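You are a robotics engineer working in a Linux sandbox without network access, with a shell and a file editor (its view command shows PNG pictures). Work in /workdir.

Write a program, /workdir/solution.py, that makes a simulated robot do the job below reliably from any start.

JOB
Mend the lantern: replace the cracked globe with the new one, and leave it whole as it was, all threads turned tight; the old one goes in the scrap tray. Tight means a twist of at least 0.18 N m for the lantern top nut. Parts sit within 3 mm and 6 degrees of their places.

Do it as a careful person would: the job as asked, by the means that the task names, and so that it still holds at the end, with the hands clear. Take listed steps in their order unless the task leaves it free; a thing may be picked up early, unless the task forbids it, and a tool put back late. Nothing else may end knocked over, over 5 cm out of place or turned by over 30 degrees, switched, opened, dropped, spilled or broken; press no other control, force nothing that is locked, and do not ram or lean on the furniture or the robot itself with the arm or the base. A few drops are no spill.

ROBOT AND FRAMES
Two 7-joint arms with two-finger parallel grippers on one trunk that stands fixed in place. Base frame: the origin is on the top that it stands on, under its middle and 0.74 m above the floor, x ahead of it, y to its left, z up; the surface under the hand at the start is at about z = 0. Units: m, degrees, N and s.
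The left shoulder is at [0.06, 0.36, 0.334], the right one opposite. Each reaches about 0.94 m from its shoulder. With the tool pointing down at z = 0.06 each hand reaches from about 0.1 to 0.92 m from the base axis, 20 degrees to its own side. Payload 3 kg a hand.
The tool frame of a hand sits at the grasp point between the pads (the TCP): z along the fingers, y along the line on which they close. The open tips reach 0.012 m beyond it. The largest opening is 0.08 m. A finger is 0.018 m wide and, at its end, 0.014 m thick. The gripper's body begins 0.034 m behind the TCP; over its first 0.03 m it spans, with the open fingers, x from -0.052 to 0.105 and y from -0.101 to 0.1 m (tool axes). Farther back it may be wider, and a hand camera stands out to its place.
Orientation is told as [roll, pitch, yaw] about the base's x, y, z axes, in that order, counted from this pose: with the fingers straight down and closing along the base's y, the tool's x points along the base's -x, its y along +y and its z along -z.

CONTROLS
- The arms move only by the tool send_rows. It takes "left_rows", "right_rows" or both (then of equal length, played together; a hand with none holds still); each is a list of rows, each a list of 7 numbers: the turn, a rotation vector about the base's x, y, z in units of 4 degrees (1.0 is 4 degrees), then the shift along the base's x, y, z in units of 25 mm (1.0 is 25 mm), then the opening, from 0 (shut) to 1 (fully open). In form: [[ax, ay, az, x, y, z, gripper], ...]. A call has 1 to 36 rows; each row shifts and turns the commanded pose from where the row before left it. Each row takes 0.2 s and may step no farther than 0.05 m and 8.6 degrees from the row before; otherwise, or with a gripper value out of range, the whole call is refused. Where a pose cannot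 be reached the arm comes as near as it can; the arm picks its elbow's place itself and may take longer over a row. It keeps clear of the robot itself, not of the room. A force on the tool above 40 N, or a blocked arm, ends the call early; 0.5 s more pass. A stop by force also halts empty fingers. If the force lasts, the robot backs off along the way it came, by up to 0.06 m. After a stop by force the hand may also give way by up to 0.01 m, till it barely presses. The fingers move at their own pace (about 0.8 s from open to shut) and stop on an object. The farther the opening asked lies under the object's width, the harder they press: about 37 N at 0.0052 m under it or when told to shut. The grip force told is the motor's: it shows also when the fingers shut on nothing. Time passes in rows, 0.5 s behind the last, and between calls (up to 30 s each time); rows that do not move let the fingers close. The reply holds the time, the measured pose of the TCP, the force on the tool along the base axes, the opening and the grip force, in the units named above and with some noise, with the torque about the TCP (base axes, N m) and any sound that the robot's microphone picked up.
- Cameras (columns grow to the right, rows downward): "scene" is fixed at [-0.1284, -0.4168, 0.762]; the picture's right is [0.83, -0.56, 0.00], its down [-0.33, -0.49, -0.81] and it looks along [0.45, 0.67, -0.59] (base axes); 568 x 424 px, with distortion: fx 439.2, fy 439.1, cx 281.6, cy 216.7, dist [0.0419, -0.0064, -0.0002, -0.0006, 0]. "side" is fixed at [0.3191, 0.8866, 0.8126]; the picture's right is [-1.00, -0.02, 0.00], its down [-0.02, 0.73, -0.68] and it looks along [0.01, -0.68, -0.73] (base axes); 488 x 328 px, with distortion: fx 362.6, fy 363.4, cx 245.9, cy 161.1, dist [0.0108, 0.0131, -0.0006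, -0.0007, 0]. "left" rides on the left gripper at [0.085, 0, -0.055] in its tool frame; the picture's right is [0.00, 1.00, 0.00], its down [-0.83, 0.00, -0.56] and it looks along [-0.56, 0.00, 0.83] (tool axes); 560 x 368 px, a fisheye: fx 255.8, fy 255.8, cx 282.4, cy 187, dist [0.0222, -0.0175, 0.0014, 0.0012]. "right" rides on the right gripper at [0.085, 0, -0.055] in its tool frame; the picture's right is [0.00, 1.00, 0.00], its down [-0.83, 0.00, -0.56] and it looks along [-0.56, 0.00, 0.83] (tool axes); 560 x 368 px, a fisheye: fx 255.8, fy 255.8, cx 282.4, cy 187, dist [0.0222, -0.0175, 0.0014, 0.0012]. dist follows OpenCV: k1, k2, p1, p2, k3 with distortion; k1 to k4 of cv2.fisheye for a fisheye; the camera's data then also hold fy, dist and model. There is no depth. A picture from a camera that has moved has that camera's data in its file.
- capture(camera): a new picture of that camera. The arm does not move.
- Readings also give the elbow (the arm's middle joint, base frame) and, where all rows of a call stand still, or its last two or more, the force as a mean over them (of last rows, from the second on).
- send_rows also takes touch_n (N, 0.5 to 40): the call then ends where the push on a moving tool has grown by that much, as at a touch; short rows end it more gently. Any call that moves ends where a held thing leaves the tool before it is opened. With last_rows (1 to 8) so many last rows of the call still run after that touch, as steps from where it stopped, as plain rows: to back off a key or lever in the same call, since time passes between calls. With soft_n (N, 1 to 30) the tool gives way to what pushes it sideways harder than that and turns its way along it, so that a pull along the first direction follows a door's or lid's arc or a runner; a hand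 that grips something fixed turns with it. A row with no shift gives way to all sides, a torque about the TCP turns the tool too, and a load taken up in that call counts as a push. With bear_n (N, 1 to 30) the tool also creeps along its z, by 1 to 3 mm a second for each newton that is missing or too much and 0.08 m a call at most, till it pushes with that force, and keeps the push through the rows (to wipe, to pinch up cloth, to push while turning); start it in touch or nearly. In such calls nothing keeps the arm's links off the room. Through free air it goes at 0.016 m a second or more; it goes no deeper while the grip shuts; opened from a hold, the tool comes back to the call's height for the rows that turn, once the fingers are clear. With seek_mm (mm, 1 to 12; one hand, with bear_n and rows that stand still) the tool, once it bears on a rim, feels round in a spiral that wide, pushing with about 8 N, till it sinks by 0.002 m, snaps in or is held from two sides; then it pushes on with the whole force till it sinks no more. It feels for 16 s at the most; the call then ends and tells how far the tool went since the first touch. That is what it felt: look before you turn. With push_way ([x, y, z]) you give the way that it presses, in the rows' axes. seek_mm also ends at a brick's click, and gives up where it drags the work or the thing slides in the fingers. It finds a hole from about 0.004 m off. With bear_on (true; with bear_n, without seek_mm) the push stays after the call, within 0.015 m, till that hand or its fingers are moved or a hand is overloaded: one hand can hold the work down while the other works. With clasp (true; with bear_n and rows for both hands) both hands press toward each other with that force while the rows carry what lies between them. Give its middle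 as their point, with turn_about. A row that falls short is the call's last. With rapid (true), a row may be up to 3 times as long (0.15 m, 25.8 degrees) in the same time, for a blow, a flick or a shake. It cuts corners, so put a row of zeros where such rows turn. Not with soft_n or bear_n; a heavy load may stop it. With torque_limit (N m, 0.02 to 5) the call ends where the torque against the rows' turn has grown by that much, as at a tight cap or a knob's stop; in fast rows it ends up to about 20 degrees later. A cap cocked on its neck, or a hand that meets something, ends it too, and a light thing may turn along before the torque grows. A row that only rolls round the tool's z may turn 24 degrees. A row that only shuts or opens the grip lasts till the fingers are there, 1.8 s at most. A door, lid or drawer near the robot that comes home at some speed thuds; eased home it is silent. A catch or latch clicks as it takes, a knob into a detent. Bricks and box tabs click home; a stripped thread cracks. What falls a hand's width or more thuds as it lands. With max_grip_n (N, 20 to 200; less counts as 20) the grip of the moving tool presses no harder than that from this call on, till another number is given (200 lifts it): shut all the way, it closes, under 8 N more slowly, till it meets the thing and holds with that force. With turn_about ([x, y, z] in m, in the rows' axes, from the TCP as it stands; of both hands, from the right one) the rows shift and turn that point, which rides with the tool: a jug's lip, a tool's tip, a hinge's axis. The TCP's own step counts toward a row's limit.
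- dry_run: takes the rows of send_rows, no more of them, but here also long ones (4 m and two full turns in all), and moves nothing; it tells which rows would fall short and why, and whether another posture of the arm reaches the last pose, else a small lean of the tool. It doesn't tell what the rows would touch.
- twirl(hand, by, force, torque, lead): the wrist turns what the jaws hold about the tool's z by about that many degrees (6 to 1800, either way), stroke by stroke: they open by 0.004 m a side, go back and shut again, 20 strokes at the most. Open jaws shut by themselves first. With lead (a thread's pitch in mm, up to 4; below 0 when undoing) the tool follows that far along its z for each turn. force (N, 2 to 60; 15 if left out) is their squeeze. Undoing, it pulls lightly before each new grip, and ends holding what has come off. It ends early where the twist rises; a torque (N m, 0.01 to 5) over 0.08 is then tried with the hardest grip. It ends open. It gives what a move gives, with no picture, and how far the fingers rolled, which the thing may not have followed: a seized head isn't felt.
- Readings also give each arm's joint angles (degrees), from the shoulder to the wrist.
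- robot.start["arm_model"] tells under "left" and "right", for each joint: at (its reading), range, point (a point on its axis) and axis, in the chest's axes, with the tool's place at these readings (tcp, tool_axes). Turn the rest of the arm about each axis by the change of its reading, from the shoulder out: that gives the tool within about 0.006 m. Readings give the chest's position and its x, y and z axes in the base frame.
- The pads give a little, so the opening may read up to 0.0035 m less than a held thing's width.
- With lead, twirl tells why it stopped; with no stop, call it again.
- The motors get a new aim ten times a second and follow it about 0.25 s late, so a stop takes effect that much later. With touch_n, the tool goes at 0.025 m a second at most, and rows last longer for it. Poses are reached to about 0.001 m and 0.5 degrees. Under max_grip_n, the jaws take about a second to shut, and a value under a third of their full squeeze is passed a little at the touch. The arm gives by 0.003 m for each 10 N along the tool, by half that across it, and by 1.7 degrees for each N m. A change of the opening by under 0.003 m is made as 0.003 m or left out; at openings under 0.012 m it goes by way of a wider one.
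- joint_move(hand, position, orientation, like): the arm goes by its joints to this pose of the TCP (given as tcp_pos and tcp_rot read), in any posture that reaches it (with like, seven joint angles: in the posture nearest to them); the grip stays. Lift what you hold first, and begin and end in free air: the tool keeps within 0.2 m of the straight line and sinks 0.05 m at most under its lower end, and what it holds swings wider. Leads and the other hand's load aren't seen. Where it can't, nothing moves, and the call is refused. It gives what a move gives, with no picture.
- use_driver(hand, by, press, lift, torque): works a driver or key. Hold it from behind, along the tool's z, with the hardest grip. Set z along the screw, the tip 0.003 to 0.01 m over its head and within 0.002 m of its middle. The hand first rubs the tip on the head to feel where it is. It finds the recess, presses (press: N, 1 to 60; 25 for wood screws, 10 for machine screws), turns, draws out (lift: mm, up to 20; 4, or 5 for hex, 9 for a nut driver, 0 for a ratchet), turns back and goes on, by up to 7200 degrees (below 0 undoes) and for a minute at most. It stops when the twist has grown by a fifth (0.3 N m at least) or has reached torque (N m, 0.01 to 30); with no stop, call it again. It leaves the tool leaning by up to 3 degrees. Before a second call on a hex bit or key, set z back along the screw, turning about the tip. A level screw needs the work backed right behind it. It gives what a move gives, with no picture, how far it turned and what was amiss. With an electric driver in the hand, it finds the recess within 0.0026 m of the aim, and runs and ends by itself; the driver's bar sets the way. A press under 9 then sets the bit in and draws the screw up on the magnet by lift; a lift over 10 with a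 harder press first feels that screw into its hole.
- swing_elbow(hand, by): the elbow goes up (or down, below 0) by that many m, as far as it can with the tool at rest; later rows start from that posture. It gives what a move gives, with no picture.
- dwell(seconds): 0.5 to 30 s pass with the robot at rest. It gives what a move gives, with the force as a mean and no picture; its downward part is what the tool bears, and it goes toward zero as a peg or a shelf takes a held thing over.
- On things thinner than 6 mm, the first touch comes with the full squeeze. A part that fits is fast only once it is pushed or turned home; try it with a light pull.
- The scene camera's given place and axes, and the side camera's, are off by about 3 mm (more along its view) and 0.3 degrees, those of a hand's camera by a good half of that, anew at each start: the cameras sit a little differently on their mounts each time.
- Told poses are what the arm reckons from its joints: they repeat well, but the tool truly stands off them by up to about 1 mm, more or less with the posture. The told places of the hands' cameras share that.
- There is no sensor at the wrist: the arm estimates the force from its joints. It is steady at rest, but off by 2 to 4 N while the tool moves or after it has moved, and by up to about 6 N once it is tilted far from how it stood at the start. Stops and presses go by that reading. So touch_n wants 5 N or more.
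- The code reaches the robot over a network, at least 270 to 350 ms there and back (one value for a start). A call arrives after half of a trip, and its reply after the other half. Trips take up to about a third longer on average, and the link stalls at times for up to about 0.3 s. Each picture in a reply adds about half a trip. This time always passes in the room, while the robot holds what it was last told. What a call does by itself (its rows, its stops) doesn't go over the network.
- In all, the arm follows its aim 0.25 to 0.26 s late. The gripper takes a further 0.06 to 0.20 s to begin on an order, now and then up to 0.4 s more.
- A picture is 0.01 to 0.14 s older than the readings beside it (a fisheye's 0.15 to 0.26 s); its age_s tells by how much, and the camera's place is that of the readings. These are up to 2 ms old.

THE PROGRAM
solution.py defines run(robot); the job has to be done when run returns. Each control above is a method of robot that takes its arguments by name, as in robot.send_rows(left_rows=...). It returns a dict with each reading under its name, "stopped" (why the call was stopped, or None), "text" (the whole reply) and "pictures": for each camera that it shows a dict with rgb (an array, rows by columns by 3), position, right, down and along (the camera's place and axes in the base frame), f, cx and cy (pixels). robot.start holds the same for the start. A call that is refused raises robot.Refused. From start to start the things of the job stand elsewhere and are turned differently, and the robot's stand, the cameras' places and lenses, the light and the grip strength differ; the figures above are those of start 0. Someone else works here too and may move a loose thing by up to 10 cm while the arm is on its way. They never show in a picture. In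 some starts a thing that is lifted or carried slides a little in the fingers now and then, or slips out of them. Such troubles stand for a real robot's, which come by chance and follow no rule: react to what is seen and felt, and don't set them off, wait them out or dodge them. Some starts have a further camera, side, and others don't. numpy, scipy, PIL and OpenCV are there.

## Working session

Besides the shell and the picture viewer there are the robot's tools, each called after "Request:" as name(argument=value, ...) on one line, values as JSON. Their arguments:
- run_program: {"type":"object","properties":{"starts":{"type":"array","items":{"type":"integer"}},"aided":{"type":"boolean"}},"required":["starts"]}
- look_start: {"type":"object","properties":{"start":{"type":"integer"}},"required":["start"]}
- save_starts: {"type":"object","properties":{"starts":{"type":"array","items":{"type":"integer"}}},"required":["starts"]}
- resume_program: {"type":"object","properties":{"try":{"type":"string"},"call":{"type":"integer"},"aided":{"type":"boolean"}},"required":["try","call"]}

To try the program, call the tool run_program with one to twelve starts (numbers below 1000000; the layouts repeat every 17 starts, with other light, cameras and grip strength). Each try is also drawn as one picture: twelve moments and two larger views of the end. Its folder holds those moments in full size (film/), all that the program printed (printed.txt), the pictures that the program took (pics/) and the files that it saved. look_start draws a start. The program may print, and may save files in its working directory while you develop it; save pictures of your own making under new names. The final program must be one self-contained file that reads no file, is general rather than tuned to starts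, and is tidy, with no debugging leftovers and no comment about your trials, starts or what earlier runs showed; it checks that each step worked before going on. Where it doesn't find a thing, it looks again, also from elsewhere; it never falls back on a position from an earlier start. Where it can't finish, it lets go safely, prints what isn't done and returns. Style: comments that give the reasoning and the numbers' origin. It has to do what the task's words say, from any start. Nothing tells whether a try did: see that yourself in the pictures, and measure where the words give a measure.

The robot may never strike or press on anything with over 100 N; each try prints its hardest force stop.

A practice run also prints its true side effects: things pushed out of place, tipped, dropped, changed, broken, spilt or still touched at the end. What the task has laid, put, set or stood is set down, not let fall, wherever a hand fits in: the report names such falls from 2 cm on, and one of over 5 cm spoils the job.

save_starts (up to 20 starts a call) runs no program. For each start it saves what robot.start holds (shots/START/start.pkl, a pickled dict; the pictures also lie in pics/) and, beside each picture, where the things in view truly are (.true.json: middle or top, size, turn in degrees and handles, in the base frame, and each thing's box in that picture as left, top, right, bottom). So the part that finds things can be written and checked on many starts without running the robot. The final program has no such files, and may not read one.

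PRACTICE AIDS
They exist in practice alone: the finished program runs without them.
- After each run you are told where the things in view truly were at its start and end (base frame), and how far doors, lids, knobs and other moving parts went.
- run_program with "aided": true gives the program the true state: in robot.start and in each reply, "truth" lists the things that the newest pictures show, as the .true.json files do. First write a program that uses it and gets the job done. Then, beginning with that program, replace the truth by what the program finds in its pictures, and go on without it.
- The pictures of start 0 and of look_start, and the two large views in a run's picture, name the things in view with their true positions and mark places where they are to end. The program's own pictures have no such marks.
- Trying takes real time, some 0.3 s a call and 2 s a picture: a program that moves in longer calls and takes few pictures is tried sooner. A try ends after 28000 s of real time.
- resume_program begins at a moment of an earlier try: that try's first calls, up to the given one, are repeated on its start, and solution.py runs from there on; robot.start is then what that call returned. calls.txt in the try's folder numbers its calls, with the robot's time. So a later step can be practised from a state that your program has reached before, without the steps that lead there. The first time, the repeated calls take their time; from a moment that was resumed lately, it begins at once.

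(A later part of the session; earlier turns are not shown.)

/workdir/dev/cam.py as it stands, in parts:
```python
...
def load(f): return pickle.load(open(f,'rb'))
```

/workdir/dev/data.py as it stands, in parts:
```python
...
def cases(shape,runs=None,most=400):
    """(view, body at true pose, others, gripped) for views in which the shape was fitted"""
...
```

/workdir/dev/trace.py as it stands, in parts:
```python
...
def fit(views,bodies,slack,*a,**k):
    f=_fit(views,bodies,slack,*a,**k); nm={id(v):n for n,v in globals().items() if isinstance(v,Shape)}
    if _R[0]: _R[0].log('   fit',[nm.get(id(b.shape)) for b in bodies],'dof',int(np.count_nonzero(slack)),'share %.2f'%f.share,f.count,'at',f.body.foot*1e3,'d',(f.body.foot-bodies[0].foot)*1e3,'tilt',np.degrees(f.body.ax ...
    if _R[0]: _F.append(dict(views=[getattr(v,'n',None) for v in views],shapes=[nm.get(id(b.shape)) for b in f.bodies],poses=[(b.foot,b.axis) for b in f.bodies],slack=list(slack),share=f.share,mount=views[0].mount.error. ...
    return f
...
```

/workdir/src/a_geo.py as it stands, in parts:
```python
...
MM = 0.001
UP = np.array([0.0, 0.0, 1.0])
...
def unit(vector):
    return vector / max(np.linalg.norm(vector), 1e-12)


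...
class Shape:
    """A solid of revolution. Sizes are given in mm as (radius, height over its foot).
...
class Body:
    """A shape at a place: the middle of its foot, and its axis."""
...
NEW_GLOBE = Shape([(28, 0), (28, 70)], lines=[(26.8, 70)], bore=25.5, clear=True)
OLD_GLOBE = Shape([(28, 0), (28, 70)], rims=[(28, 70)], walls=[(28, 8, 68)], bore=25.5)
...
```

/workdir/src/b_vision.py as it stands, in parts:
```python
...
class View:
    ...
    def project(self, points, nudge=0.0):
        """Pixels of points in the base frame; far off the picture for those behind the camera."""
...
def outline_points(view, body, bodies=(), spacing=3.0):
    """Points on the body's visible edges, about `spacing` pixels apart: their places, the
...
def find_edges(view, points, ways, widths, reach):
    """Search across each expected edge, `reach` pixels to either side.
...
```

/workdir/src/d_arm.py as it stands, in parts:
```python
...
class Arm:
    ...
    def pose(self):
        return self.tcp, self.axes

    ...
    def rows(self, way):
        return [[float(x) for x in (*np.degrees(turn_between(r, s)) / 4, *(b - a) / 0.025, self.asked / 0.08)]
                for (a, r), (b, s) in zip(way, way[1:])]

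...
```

View /workdir/dev/a.png

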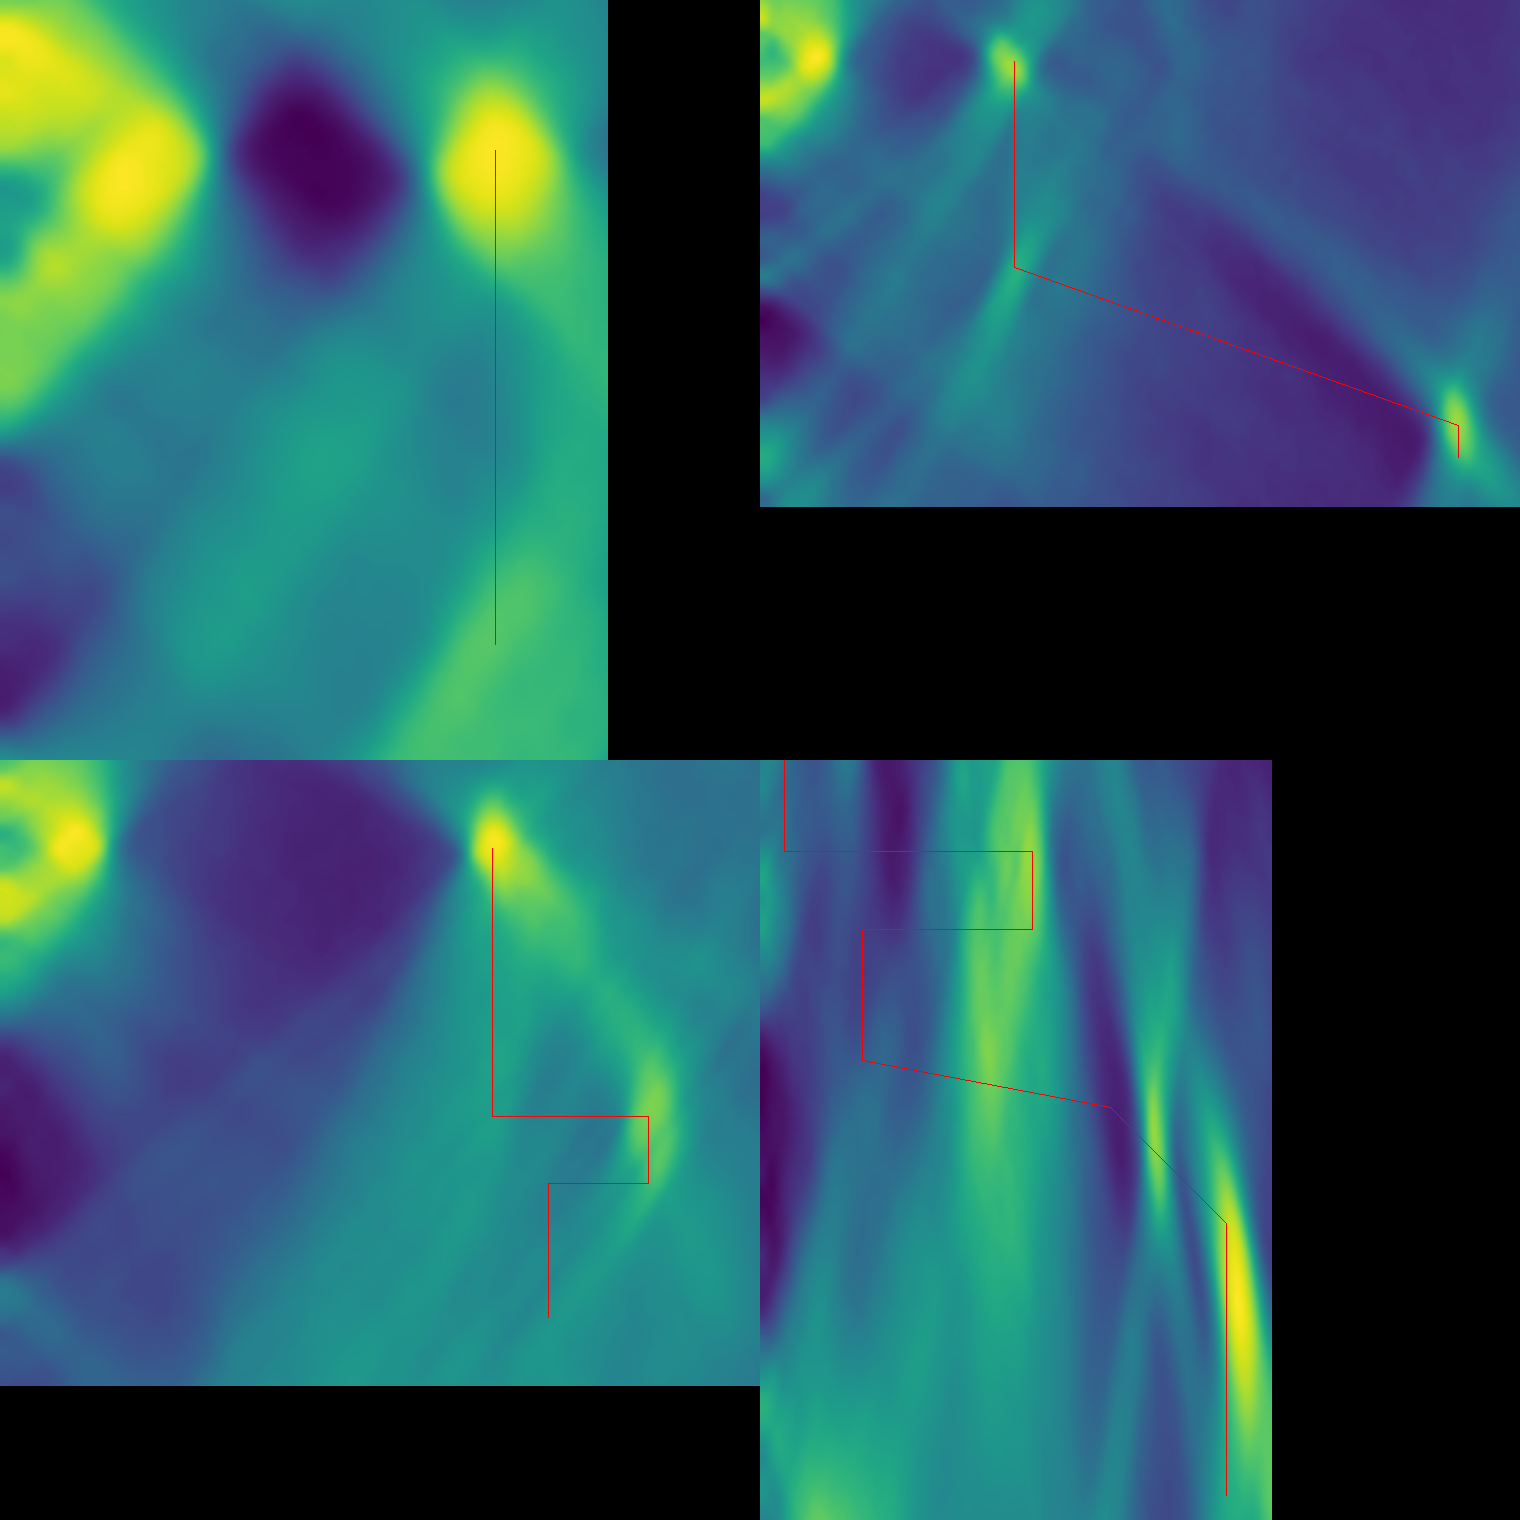

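View /workdir/dev/b.png

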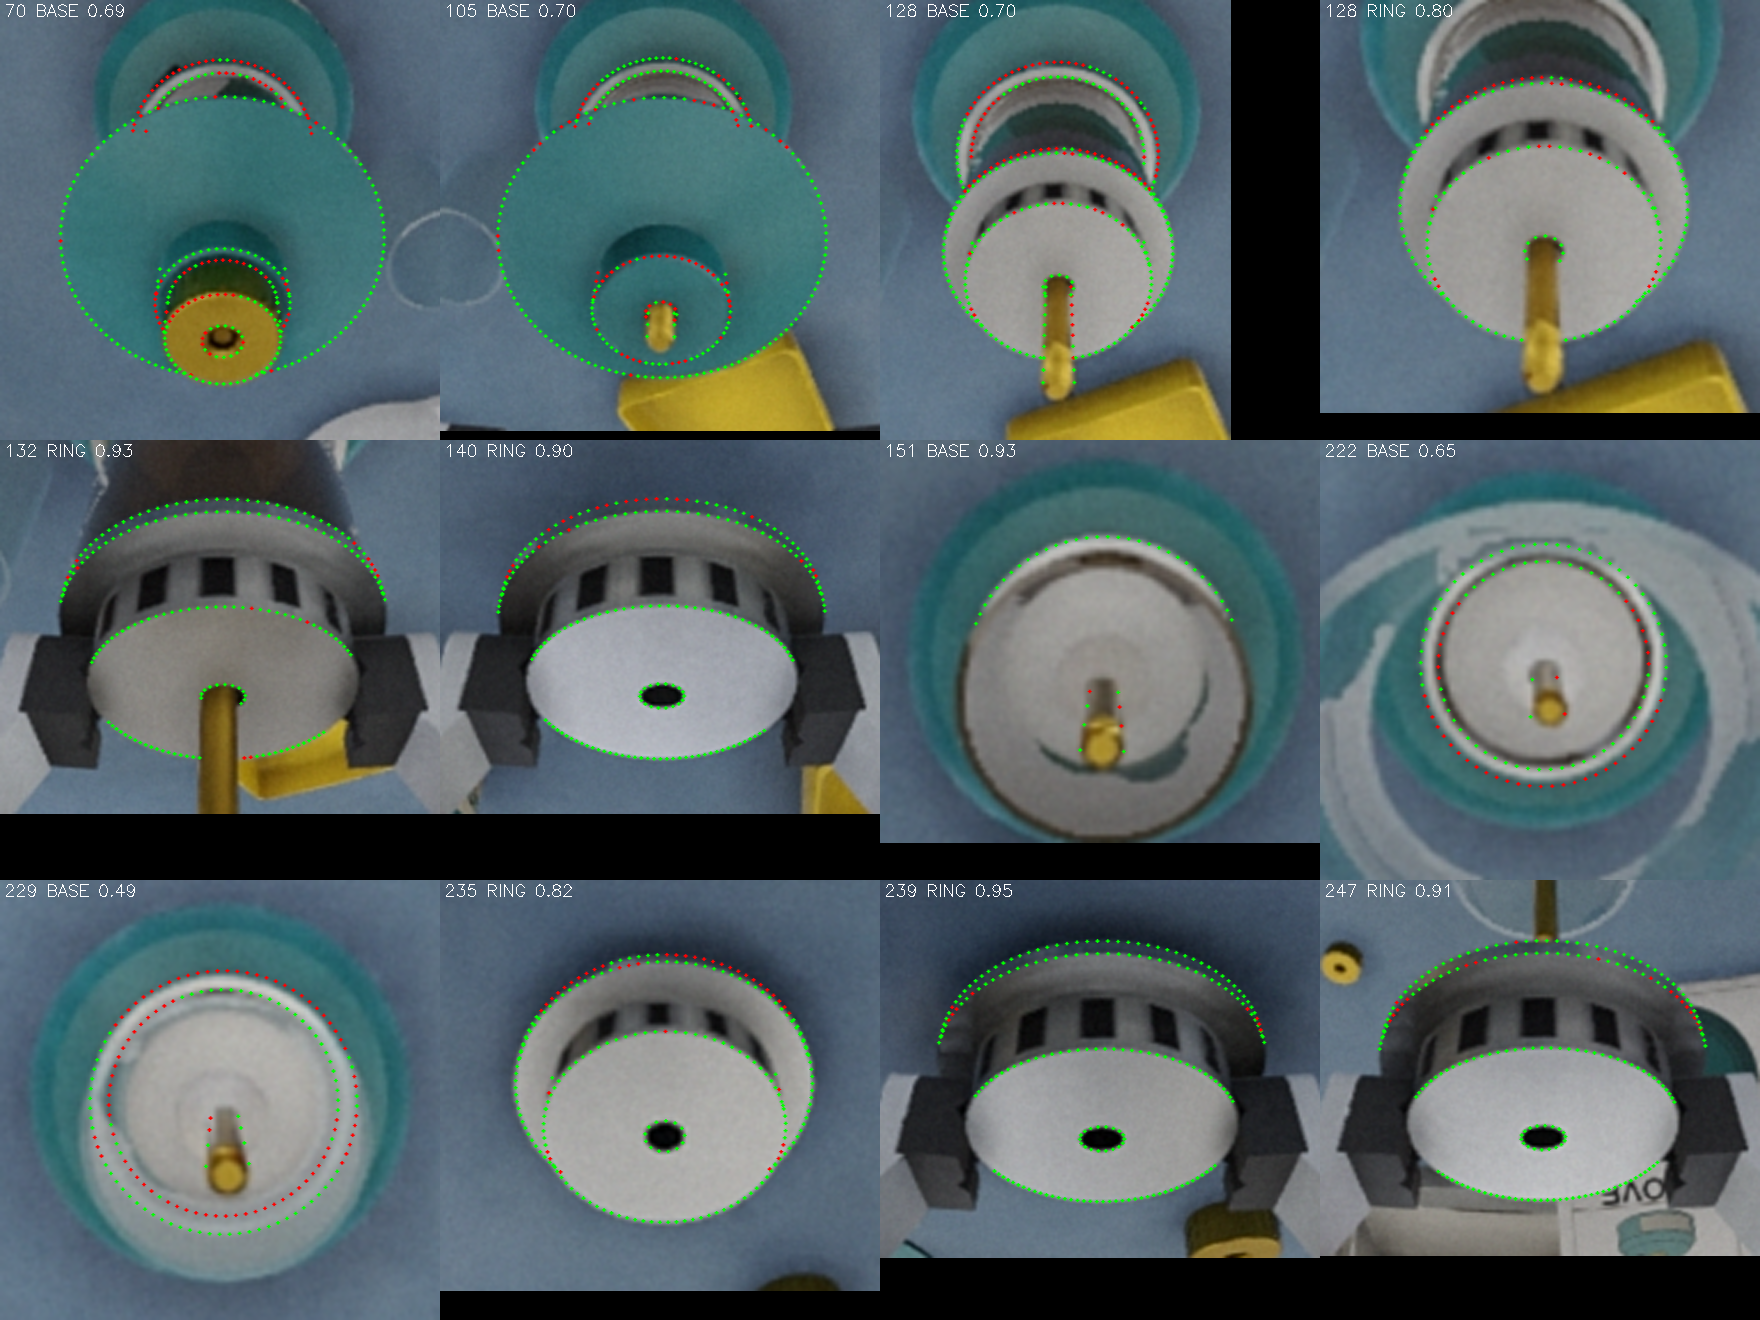

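```bash
cd /workdir && cat > dev/t8.py <<'EOF'
exec(open('/workdir/dev/data.py').read())
import copy
def refine(shape,sh,iters=3,most=90):
    C=[c for c in cases(shape) if c[1].rest][:most]
    for it in range(iters):
        rims=np.vstack([sh.rims.reshape(-1,2),sh.lines.reshape(-1,2)]); nr=len(sh.rims); rows=[[] for _ in rims]; ds=[]; shares=[]
        for v,b,o in C:
            u=v.rgb; v.rgb=u.astype(np.float32)
            f=fit([v],[Body(sh,b.foot)],[.0004,.0004,0,0,0,0],others=o,reaches=(3,2,2)); bb=f.body; shares.append(f.share)
            e=v.pose()[0]-bb.foot; e=unit(e*[1,1,0]); ds.append([(bb.foot-b.foot)@e,(bb.foot-b.foot)@np.cross(UP,e)])
            for i,(r,z) in enumerate(rims):
                s1=copy.copy(sh); s1.walls=sh.walls[:0]; s1.rims=rims[i:i+1] if i<nr else rims[:0]; s1.lines=rims[i:i+1] if i>=nr else rims[:0]
                p,w,k=outline_points(v,Body(s1,bb.foot),o)
                if not len(p): continue
                fo,ac,c=find_edges(v,p,w,k,3); px=v.project(p); rad=(p-bb.foot)*[1,1,0]/r
                J=np.column_stack([((v.project(p+d*1e-4)-px)*ac).sum(1)*10 for d in(rad,UP)])
                rows[i].append(np.column_stack([J,((fo-px)*ac).sum(1),c,rad@e]))
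            v.rgb=u
        for i,R in enumerate(rows):
            R=np.concatenate(R); x=np.zeros(2)
            for _ in range(8):
                res=R[:,2]-R[:,:2]@x; w=np.clip((R[:,3]-3)/9,0,1)/(1+(res/0.8)**2)**2; x=np.linalg.solve(R[:,:2].T@(w[:,None]*R[:,:2])+np.eye(2)*20,R[:,:2].T@(w*R[:,2]))
            rims[i]+=x*MM; ok=(abs(res)<0.8)&(R[:,3]>6)
            if it==iters-1: print('  ',shape,rims[i]/MM,'n',len(R),'ok %.2f near %.2f far %.2f'%(ok.mean(),ok[R[:,4]>.5].mean(),ok[R[:,4]<-.5].mean() if (R[:,4]<-.5).any() else -1),'contrast',np.median(R[:,3]).round(),'mad %.2f'%np.median(abs(res)))
        sh.rims,sh.lines=rims[:nr],rims[nr:]
    print(shape,len(C),'share %.2f'%np.mean(shares),'shift toward eye',np.mean(ds,0)*1e3,np.std(ds,0)*1e3)
refine('NUT',Shape([(12.7,0),(12.7,12)],rims=[(13,0),(13,12.8),(4.5,13),(3.3,12)],walls=[(13,1,12)]))
refine('HOOD',Shape([(43.7,0),(43.7,2),(15.7,11.2),(15.7,24)],rims=[(44,2),(16,24.4),(3.5,25),(16,11.5)],walls=[(16,13,24)]))
refine('RING',Shape([(24.5,0),(24.5,6),(28.8,6),(28.8,9),(21.8,9),(21.8,21)],rims=[(29,9.3),(29,6),(22,21.3),(3.5,21.3)],walls=[(22,10,20)]))
refine('BASE',Shape([(59,0),(59,33),(50,45),(13,56),(13,73),(33,73),(33,82),(2.5,82),(2.5,196)],rims=[(34.3,83),(30,83),(60,33),(51,46),(3,197)],walls=[(3,125,195)]))
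refine('NEW_GLOBE',NEW_GLOBE); refine('OLD_GLOBE',OLD_GLOBE)
EOF
python3 dev/t8.py 2>&1 | grep -v Warn
```

```text
   NUT [12.85  0.17] n 534 ok 0.78 near 0.85 far -1.00 contrast 25.0 mad 0.30
   NUT [12.98 12.59] n 1035 ok 0.85 near 0.85 far 0.88 contrast 81.0 mad 0.26
   NUT [ 4.36 13.1 ] n 381 ok 0.73 near 0.86 far 0.63 contrast 89.0 mad 0.30
   NUT [ 3.37 11.51] n 216 ok 0.79 near 0.78 far 0.91 contrast 109.0 mad 0.27
NUT 22 share 0.79 shift toward eye [0.11 0.23] [0.89 0.74]
   HOOD [43.89  2.15] n 3773 ok 0.81 near 0.71 far 0.92 contrast 27.0 mad 0.30
   HOOD [16.09 24.37] n 2032 ok 0.74 near 0.83 far 0.78 contrast 34.0 mad 0.35
   HOOD [ 3.44 25.24] n 386 ok 0.73 near 0.73 far 0.80 contrast 75.0 mad 0.41
   HOOD [15.84 11.03] n 1068 ok 0.82 near 0.87 far -1.00 contrast 29.0 mad 0.21
HOOD 38 share 0.79 shift toward eye [-0.    0.07] [0.84 0.75]
   RING [29.01  9.27] n 2604 ok 0.86 near 0.86 far 0.71 contrast 73.0 mad 0.19
   RING [28.77  5.91] n 1796 ok 0.57 near 0.52 far -1.00 contrast 67.0 mad 0.58
   RING [22.05 21.26] n 2890 ok 0.79 near 0.76 far 0.81 contrast 84.0 mad 0.26
   RING [ 3.37 21.22] n 393 ok 0.83 near 0.83 far 0.77 contrast 168.0 mad 0.21
RING 40 share 0.75 shift toward eye [0.04 0.32] [0.79 0.93]
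   BASE [34.39 83.3 ] n 4311 ok 0.93 near 0.96 far 0.98 contrast 109.0 mad 0.12
   BASE [31.12 82.9 ] n 3623 ok 0.89 near 0.89 far 0.98 contrast 74.0 mad 0.14
   BASE [60.61 34.35] n 8302 ok 0.70 near 0.73 far 0.58 contrast 21.0 mad 0.43
   BASE [50.47 47.57] n 7448 ok 0.83 near 0.94 far 0.48 contrast 26.0 mad 0.19
   BASE [  2.94 195.8 ] n 756 ok 0.60 near 0.41 far 0.72 contrast 66.0 mad 0.56
BASE 87 share 0.81 shift toward eye [-0.15  0.2 ] [1.05 1.03]
   NEW_GLOBE [26.92 70.45] n 2811 ok 0.86 near 0.81 far 0.89 contrast 39.0 mad 0.17
NEW_GLOBE 34 share 0.85 shift toward eye [-0.22  0.04] [0.92 0.95]
   OLD_GLOBE [27.98 70.02] n 1244 ok 0.63 near 0.63 far 0.71 contrast 61.0 mad 0.45
OLD_GLOBE 17 share 0.64 shift toward eye [0.21 0.04] [0.51 0.54]
```

```bash
cd /workdir && ls runs/007_start12 runs/007_start5; python3 -c "
import cv2,glob,pickle,numpy as np
ims=[]
for r in ('007_start12','007_start5'):
  fs=sorted(glob.glob('runs/%s/v*.pkl'%r))
  for f in fs[:6]:
    d=pickle.load(open(f,'rb')); im=np.asarray(d['pic']['rgb'])[:,:,::-1].astype(np.uint8).copy(); cv2.putText(im,f[5:],(4,16),0,.5,(255,255,255)); ims.append(im)
  print({k:(t['centre'],t['size'],t['yaw'],t['tilt']) for k,t in d['truth'].items() if 'centre' in t and k in('new globe','leaflet','potted parsley')})
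while len(ims)%3: ims.append(ims[0]*0)
cv2.imwrite('dev/a.png',np.vstack([np.hstack(ims[i:i+3]) for i in range(0,len(ims),3)]))
"
```

```text
runs/007_start12:
c0.pkl
c1.pkl
c2.pkl
c3.pkl
c4.pkl
c5.pkl
c6.pkl
calls.txt
film
film.png
pics
printed.txt
s0.pkl
s1.pkl
s2.pkl
s3.pkl
s4.pkl
solution.py

runs/007_start5:
c0.pkl
c1.pkl
c2.pkl
c3.pkl
c4.pkl
c5.pkl
c6.pkl
calls.txt
film
film.png
pics
printed.txt
s0.pkl
s1.pkl
s2.pkl
s3.pkl
s4.pkl
solution.pyTraceback (most recent call last):
  File "<string>", line 8, in <module>
    print({k:(t['centre'],t['size'],t['yaw'],t['tilt']) for k,t in d['truth'].items() if 'centre' in t and k in('new globe','leaflet','potted parsley')})
                                                                   ^
NameError: name 'd' is not defined. Did you mean: 'id'?
```

View /workdir/dev/a.png

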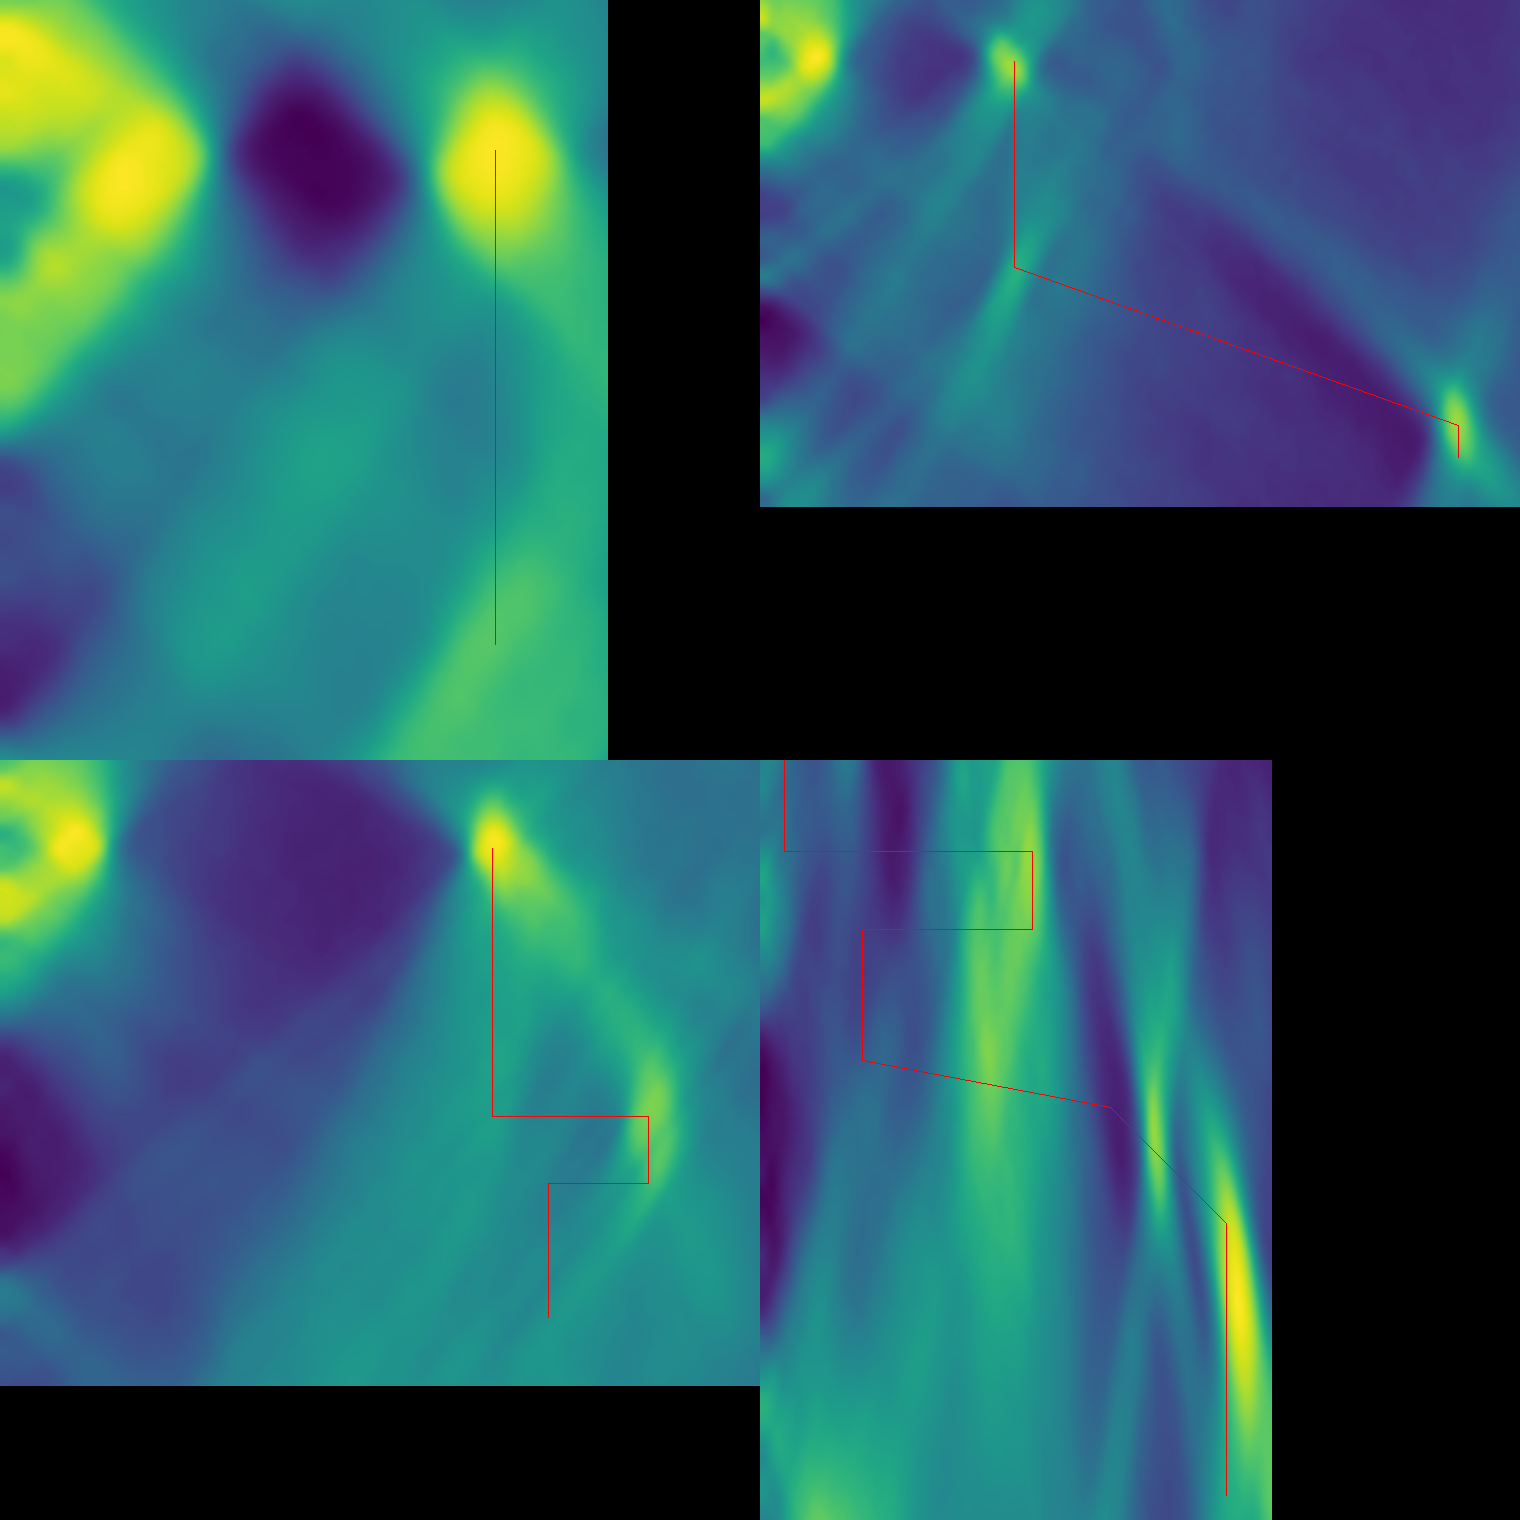

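Request:
save_starts(starts=[29,46,63,80,22,39,18,35])

```text
shots/29: start.pkl, pics/000_scene.true.json, pics/000_right.true.json, pics/000_left.true.json, pics/000_side.true.json
shots/46: start.pkl, pics/000_scene.true.json, pics/000_right.true.json, pics/000_left.true.json, pics/000_side.true.json
shots/63: start.pkl, pics/000_scene.true.json, pics/000_right.true.json, pics/000_left.true.json, pics/000_side.true.json
shots/80: start.pkl, pics/000_scene.true.json, pics/000_right.true.json, pics/000_left.true.json, pics/000_side.true.json
shots/22: start.pkl, pics/000_scene.true.json, pics/000_right.true.json, pics/000_left.true.json, pics/000_side.true.json
shots/39: start.pkl, pics/000_scene.true.json, pics/000_right.true.json, pics/000_left.true.json, pics/000_side.true.json
shots/18: start.pkl, pics/000_scene.true.json, pics/000_right.true.json, pics/000_left.true.json, pics/000_side.true.json
shots/35: start.pkl, pics/000_scene.true.json, pics/000_right.true.json, pics/000_left.true.json, pics/000_side.true.json
```

```bash
cd /workdir && python3 -c "
import cv2,glob,pickle,numpy as np,json
ims=[]
for r in ('007_start12','007_start5'):
  fs=sorted(glob.glob('runs/%s/s?.pkl'%r))
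  for f in fs[:6]:
    d=pickle.load(open(f,'rb')); im=np.asarray(d['pic']['rgb'])[:,:,::-1].astype(np.uint8).copy(); cv2.putText(im,f[5:],(4,16),0,.5,(255,255,255)); ims.append(im)
  ims.append(ims[0]*0)
cv2.imwrite('dev/a.png',np.vstack([np.hstack(ims[i:i+3]) for i in range(0,len(ims),3)]))
for s in (12,29,46,63,80,5,22,39,1,18,35):
    T={}
    for f in glob.glob(f'/workdir/shots/{s}/pics/*.true.json'):
        for t in json.load(open(f))['things']: T[t['name']]=t
    st=pickle.load(open(f'shots/{s}/start.pkl','rb'))
    print(s,{k[:7]:(t['centre'],t['yaw'],t['tilt']) for k,t in T.items() if k in('new globe','leaflet','gas lantern base')},st['left_tcp_pos'],st['right_tcp_pos'],st['chest position'],list(st['pictures']))
"
```

```text
12 {'gas lan': ([0.193, 0.136, 0.099], -149.0, 0), 'new glo': ([0.486, 0.175, 0.028], -11.0, 90), 'leaflet': ([0.605, 0.242, 0.133], -81.0, 0)} [0.4081, 0.4605, 0.3913] [0.568, 0.0744, 0.3586] [-0.0, -0.0001, 0.3341] ['scene', 'right', 'left', 'side']
29 {'gas lan': ([0.194, 0.135, 0.099], -149.0, 0), 'new glo': ([0.486, 0.175, 0.028], -11.0, 90), 'leaflet': ([0.605, 0.242, 0.133], -81.0, 0)} [0.4246, 0.5207, 0.3614] [0.4833, 0.044, 0.3675] [-0.0001, 0.0001, 0.334] ['scene', 'right', 'left', 'side']
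46 {'gas lan': ([0.194, 0.135, 0.099], -149.0, 0), 'new glo': ([0.486, 0.175, 0.028], -11.0, 90), 'leaflet': ([0.605, 0.242, 0.133], -81.0, 0)} [0.4473, 0.5235, 0.4473] [0.5571, 0.0525, 0.3558] [-0.0, -0.0001, 0.3339] ['scene', 'right', 'left', 'side']
63 {'gas lan': ([0.194, 0.135, 0.099], -149.0, 0), 'new glo': ([0.486, 0.175, 0.028], -11.0, 90), 'leaflet': ([0.605, 0.242, 0.133], -81.0, 0)} [0.459, 0.4792, 0.4483] [0.4832, 0.0451, 0.41] [-0.0001, -0.0, 0.3339] ['scene', 'right', 'left', 'side']
80 {'gas lan': ([0.193, 0.136, 0.099], -149.0, 0), 'new glo': ([0.486, 0.175, 0.028], -11.0, 90), 'leaflet': ([0.605, 0.242, 0.133], -81.0, 0)} [0.4044, 0.5364, 0.4081] [0.4848, 0.0326, 0.409] [0.0002, 0.0001, 0.3339] ['scene', 'right', 'left', 'side']
5 {'gas lan': ([0.548, 0.17, 0.099], 25.0, 0), 'new glo': ([0.406, 0.009, 0.035], 64.0, 0)} [0.4157, 0.3462, 0.3938] [0.6304, -0.0418, 0.363] [-0.0002, -0.0, 0.334] ['scene', 'right', 'left', 'side']
22 {'gas lan': ([0.548, 0.17, 0.099], 25.0, 0), 'new glo': ([0.406, 0.009, 0.035], 64.0, 0)} [0.42, 0.4373, 0.4428] [0.5664, -0.0282, 0.4445] [0.0003, -0.0001, 0.3339] ['scene', 'right', 'left', 'side']
39 {'gas lan': ([0.548, 0.17, 0.099], 25.0, 0), 'new glo': ([0.406, 0.009, 0.035], 64.0, 0), 'leaflet': ([0.179, -0.02, 0.133], 87.0, 0)} [0.4259, 0.3359, 0.4482] [0.4792, -0.0753, 0.3835] [0.0001, -0.0, 0.334] ['scene', 'right', 'left', 'side']
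1 {'gas lan': ([0.278, 0.079, 0.099], -42.0, 0), 'new glo': ([0.123, 0.197, 0.035], -84.0, 0), 'leaflet': ([0.607, 0.33, 0.133], -87.0, 0)} [0.4941, 0.3991, 0.4113] [0.4815, -0.0551, 0.4333] [0.0, 0.0002, 0.3339] ['scene', 'right', 'left', 'side']
18 {'gas lan': ([0.278, 0.079, 0.099], -42.0, 0), 'new glo': ([0.123, 0.197, 0.035], -84.0, 0), 'leaflet': ([0.607, 0.33, 0.133], -87.0, 0)} [0.4445, 0.3756, 0.3938] [0.5967, -0.106, 0.4314] [-0.0, 0.0001, 0.3341] ['scene', 'right', 'left', 'side']
35 {'gas lan': ([0.278, 0.079, 0.099], -42.0, 0), 'new glo': ([0.123, 0.197, 0.035], -84.0, 0), 'leaflet': ([0.607, 0.33, 0.133], -87.0, 0)} [0.5123, 0.4133, 0.3731] [0.4807, -0.0695, 0.4067] [-0.0001, 0.0, 0.3342] ['scene', 'right', 'left', 'side']
```

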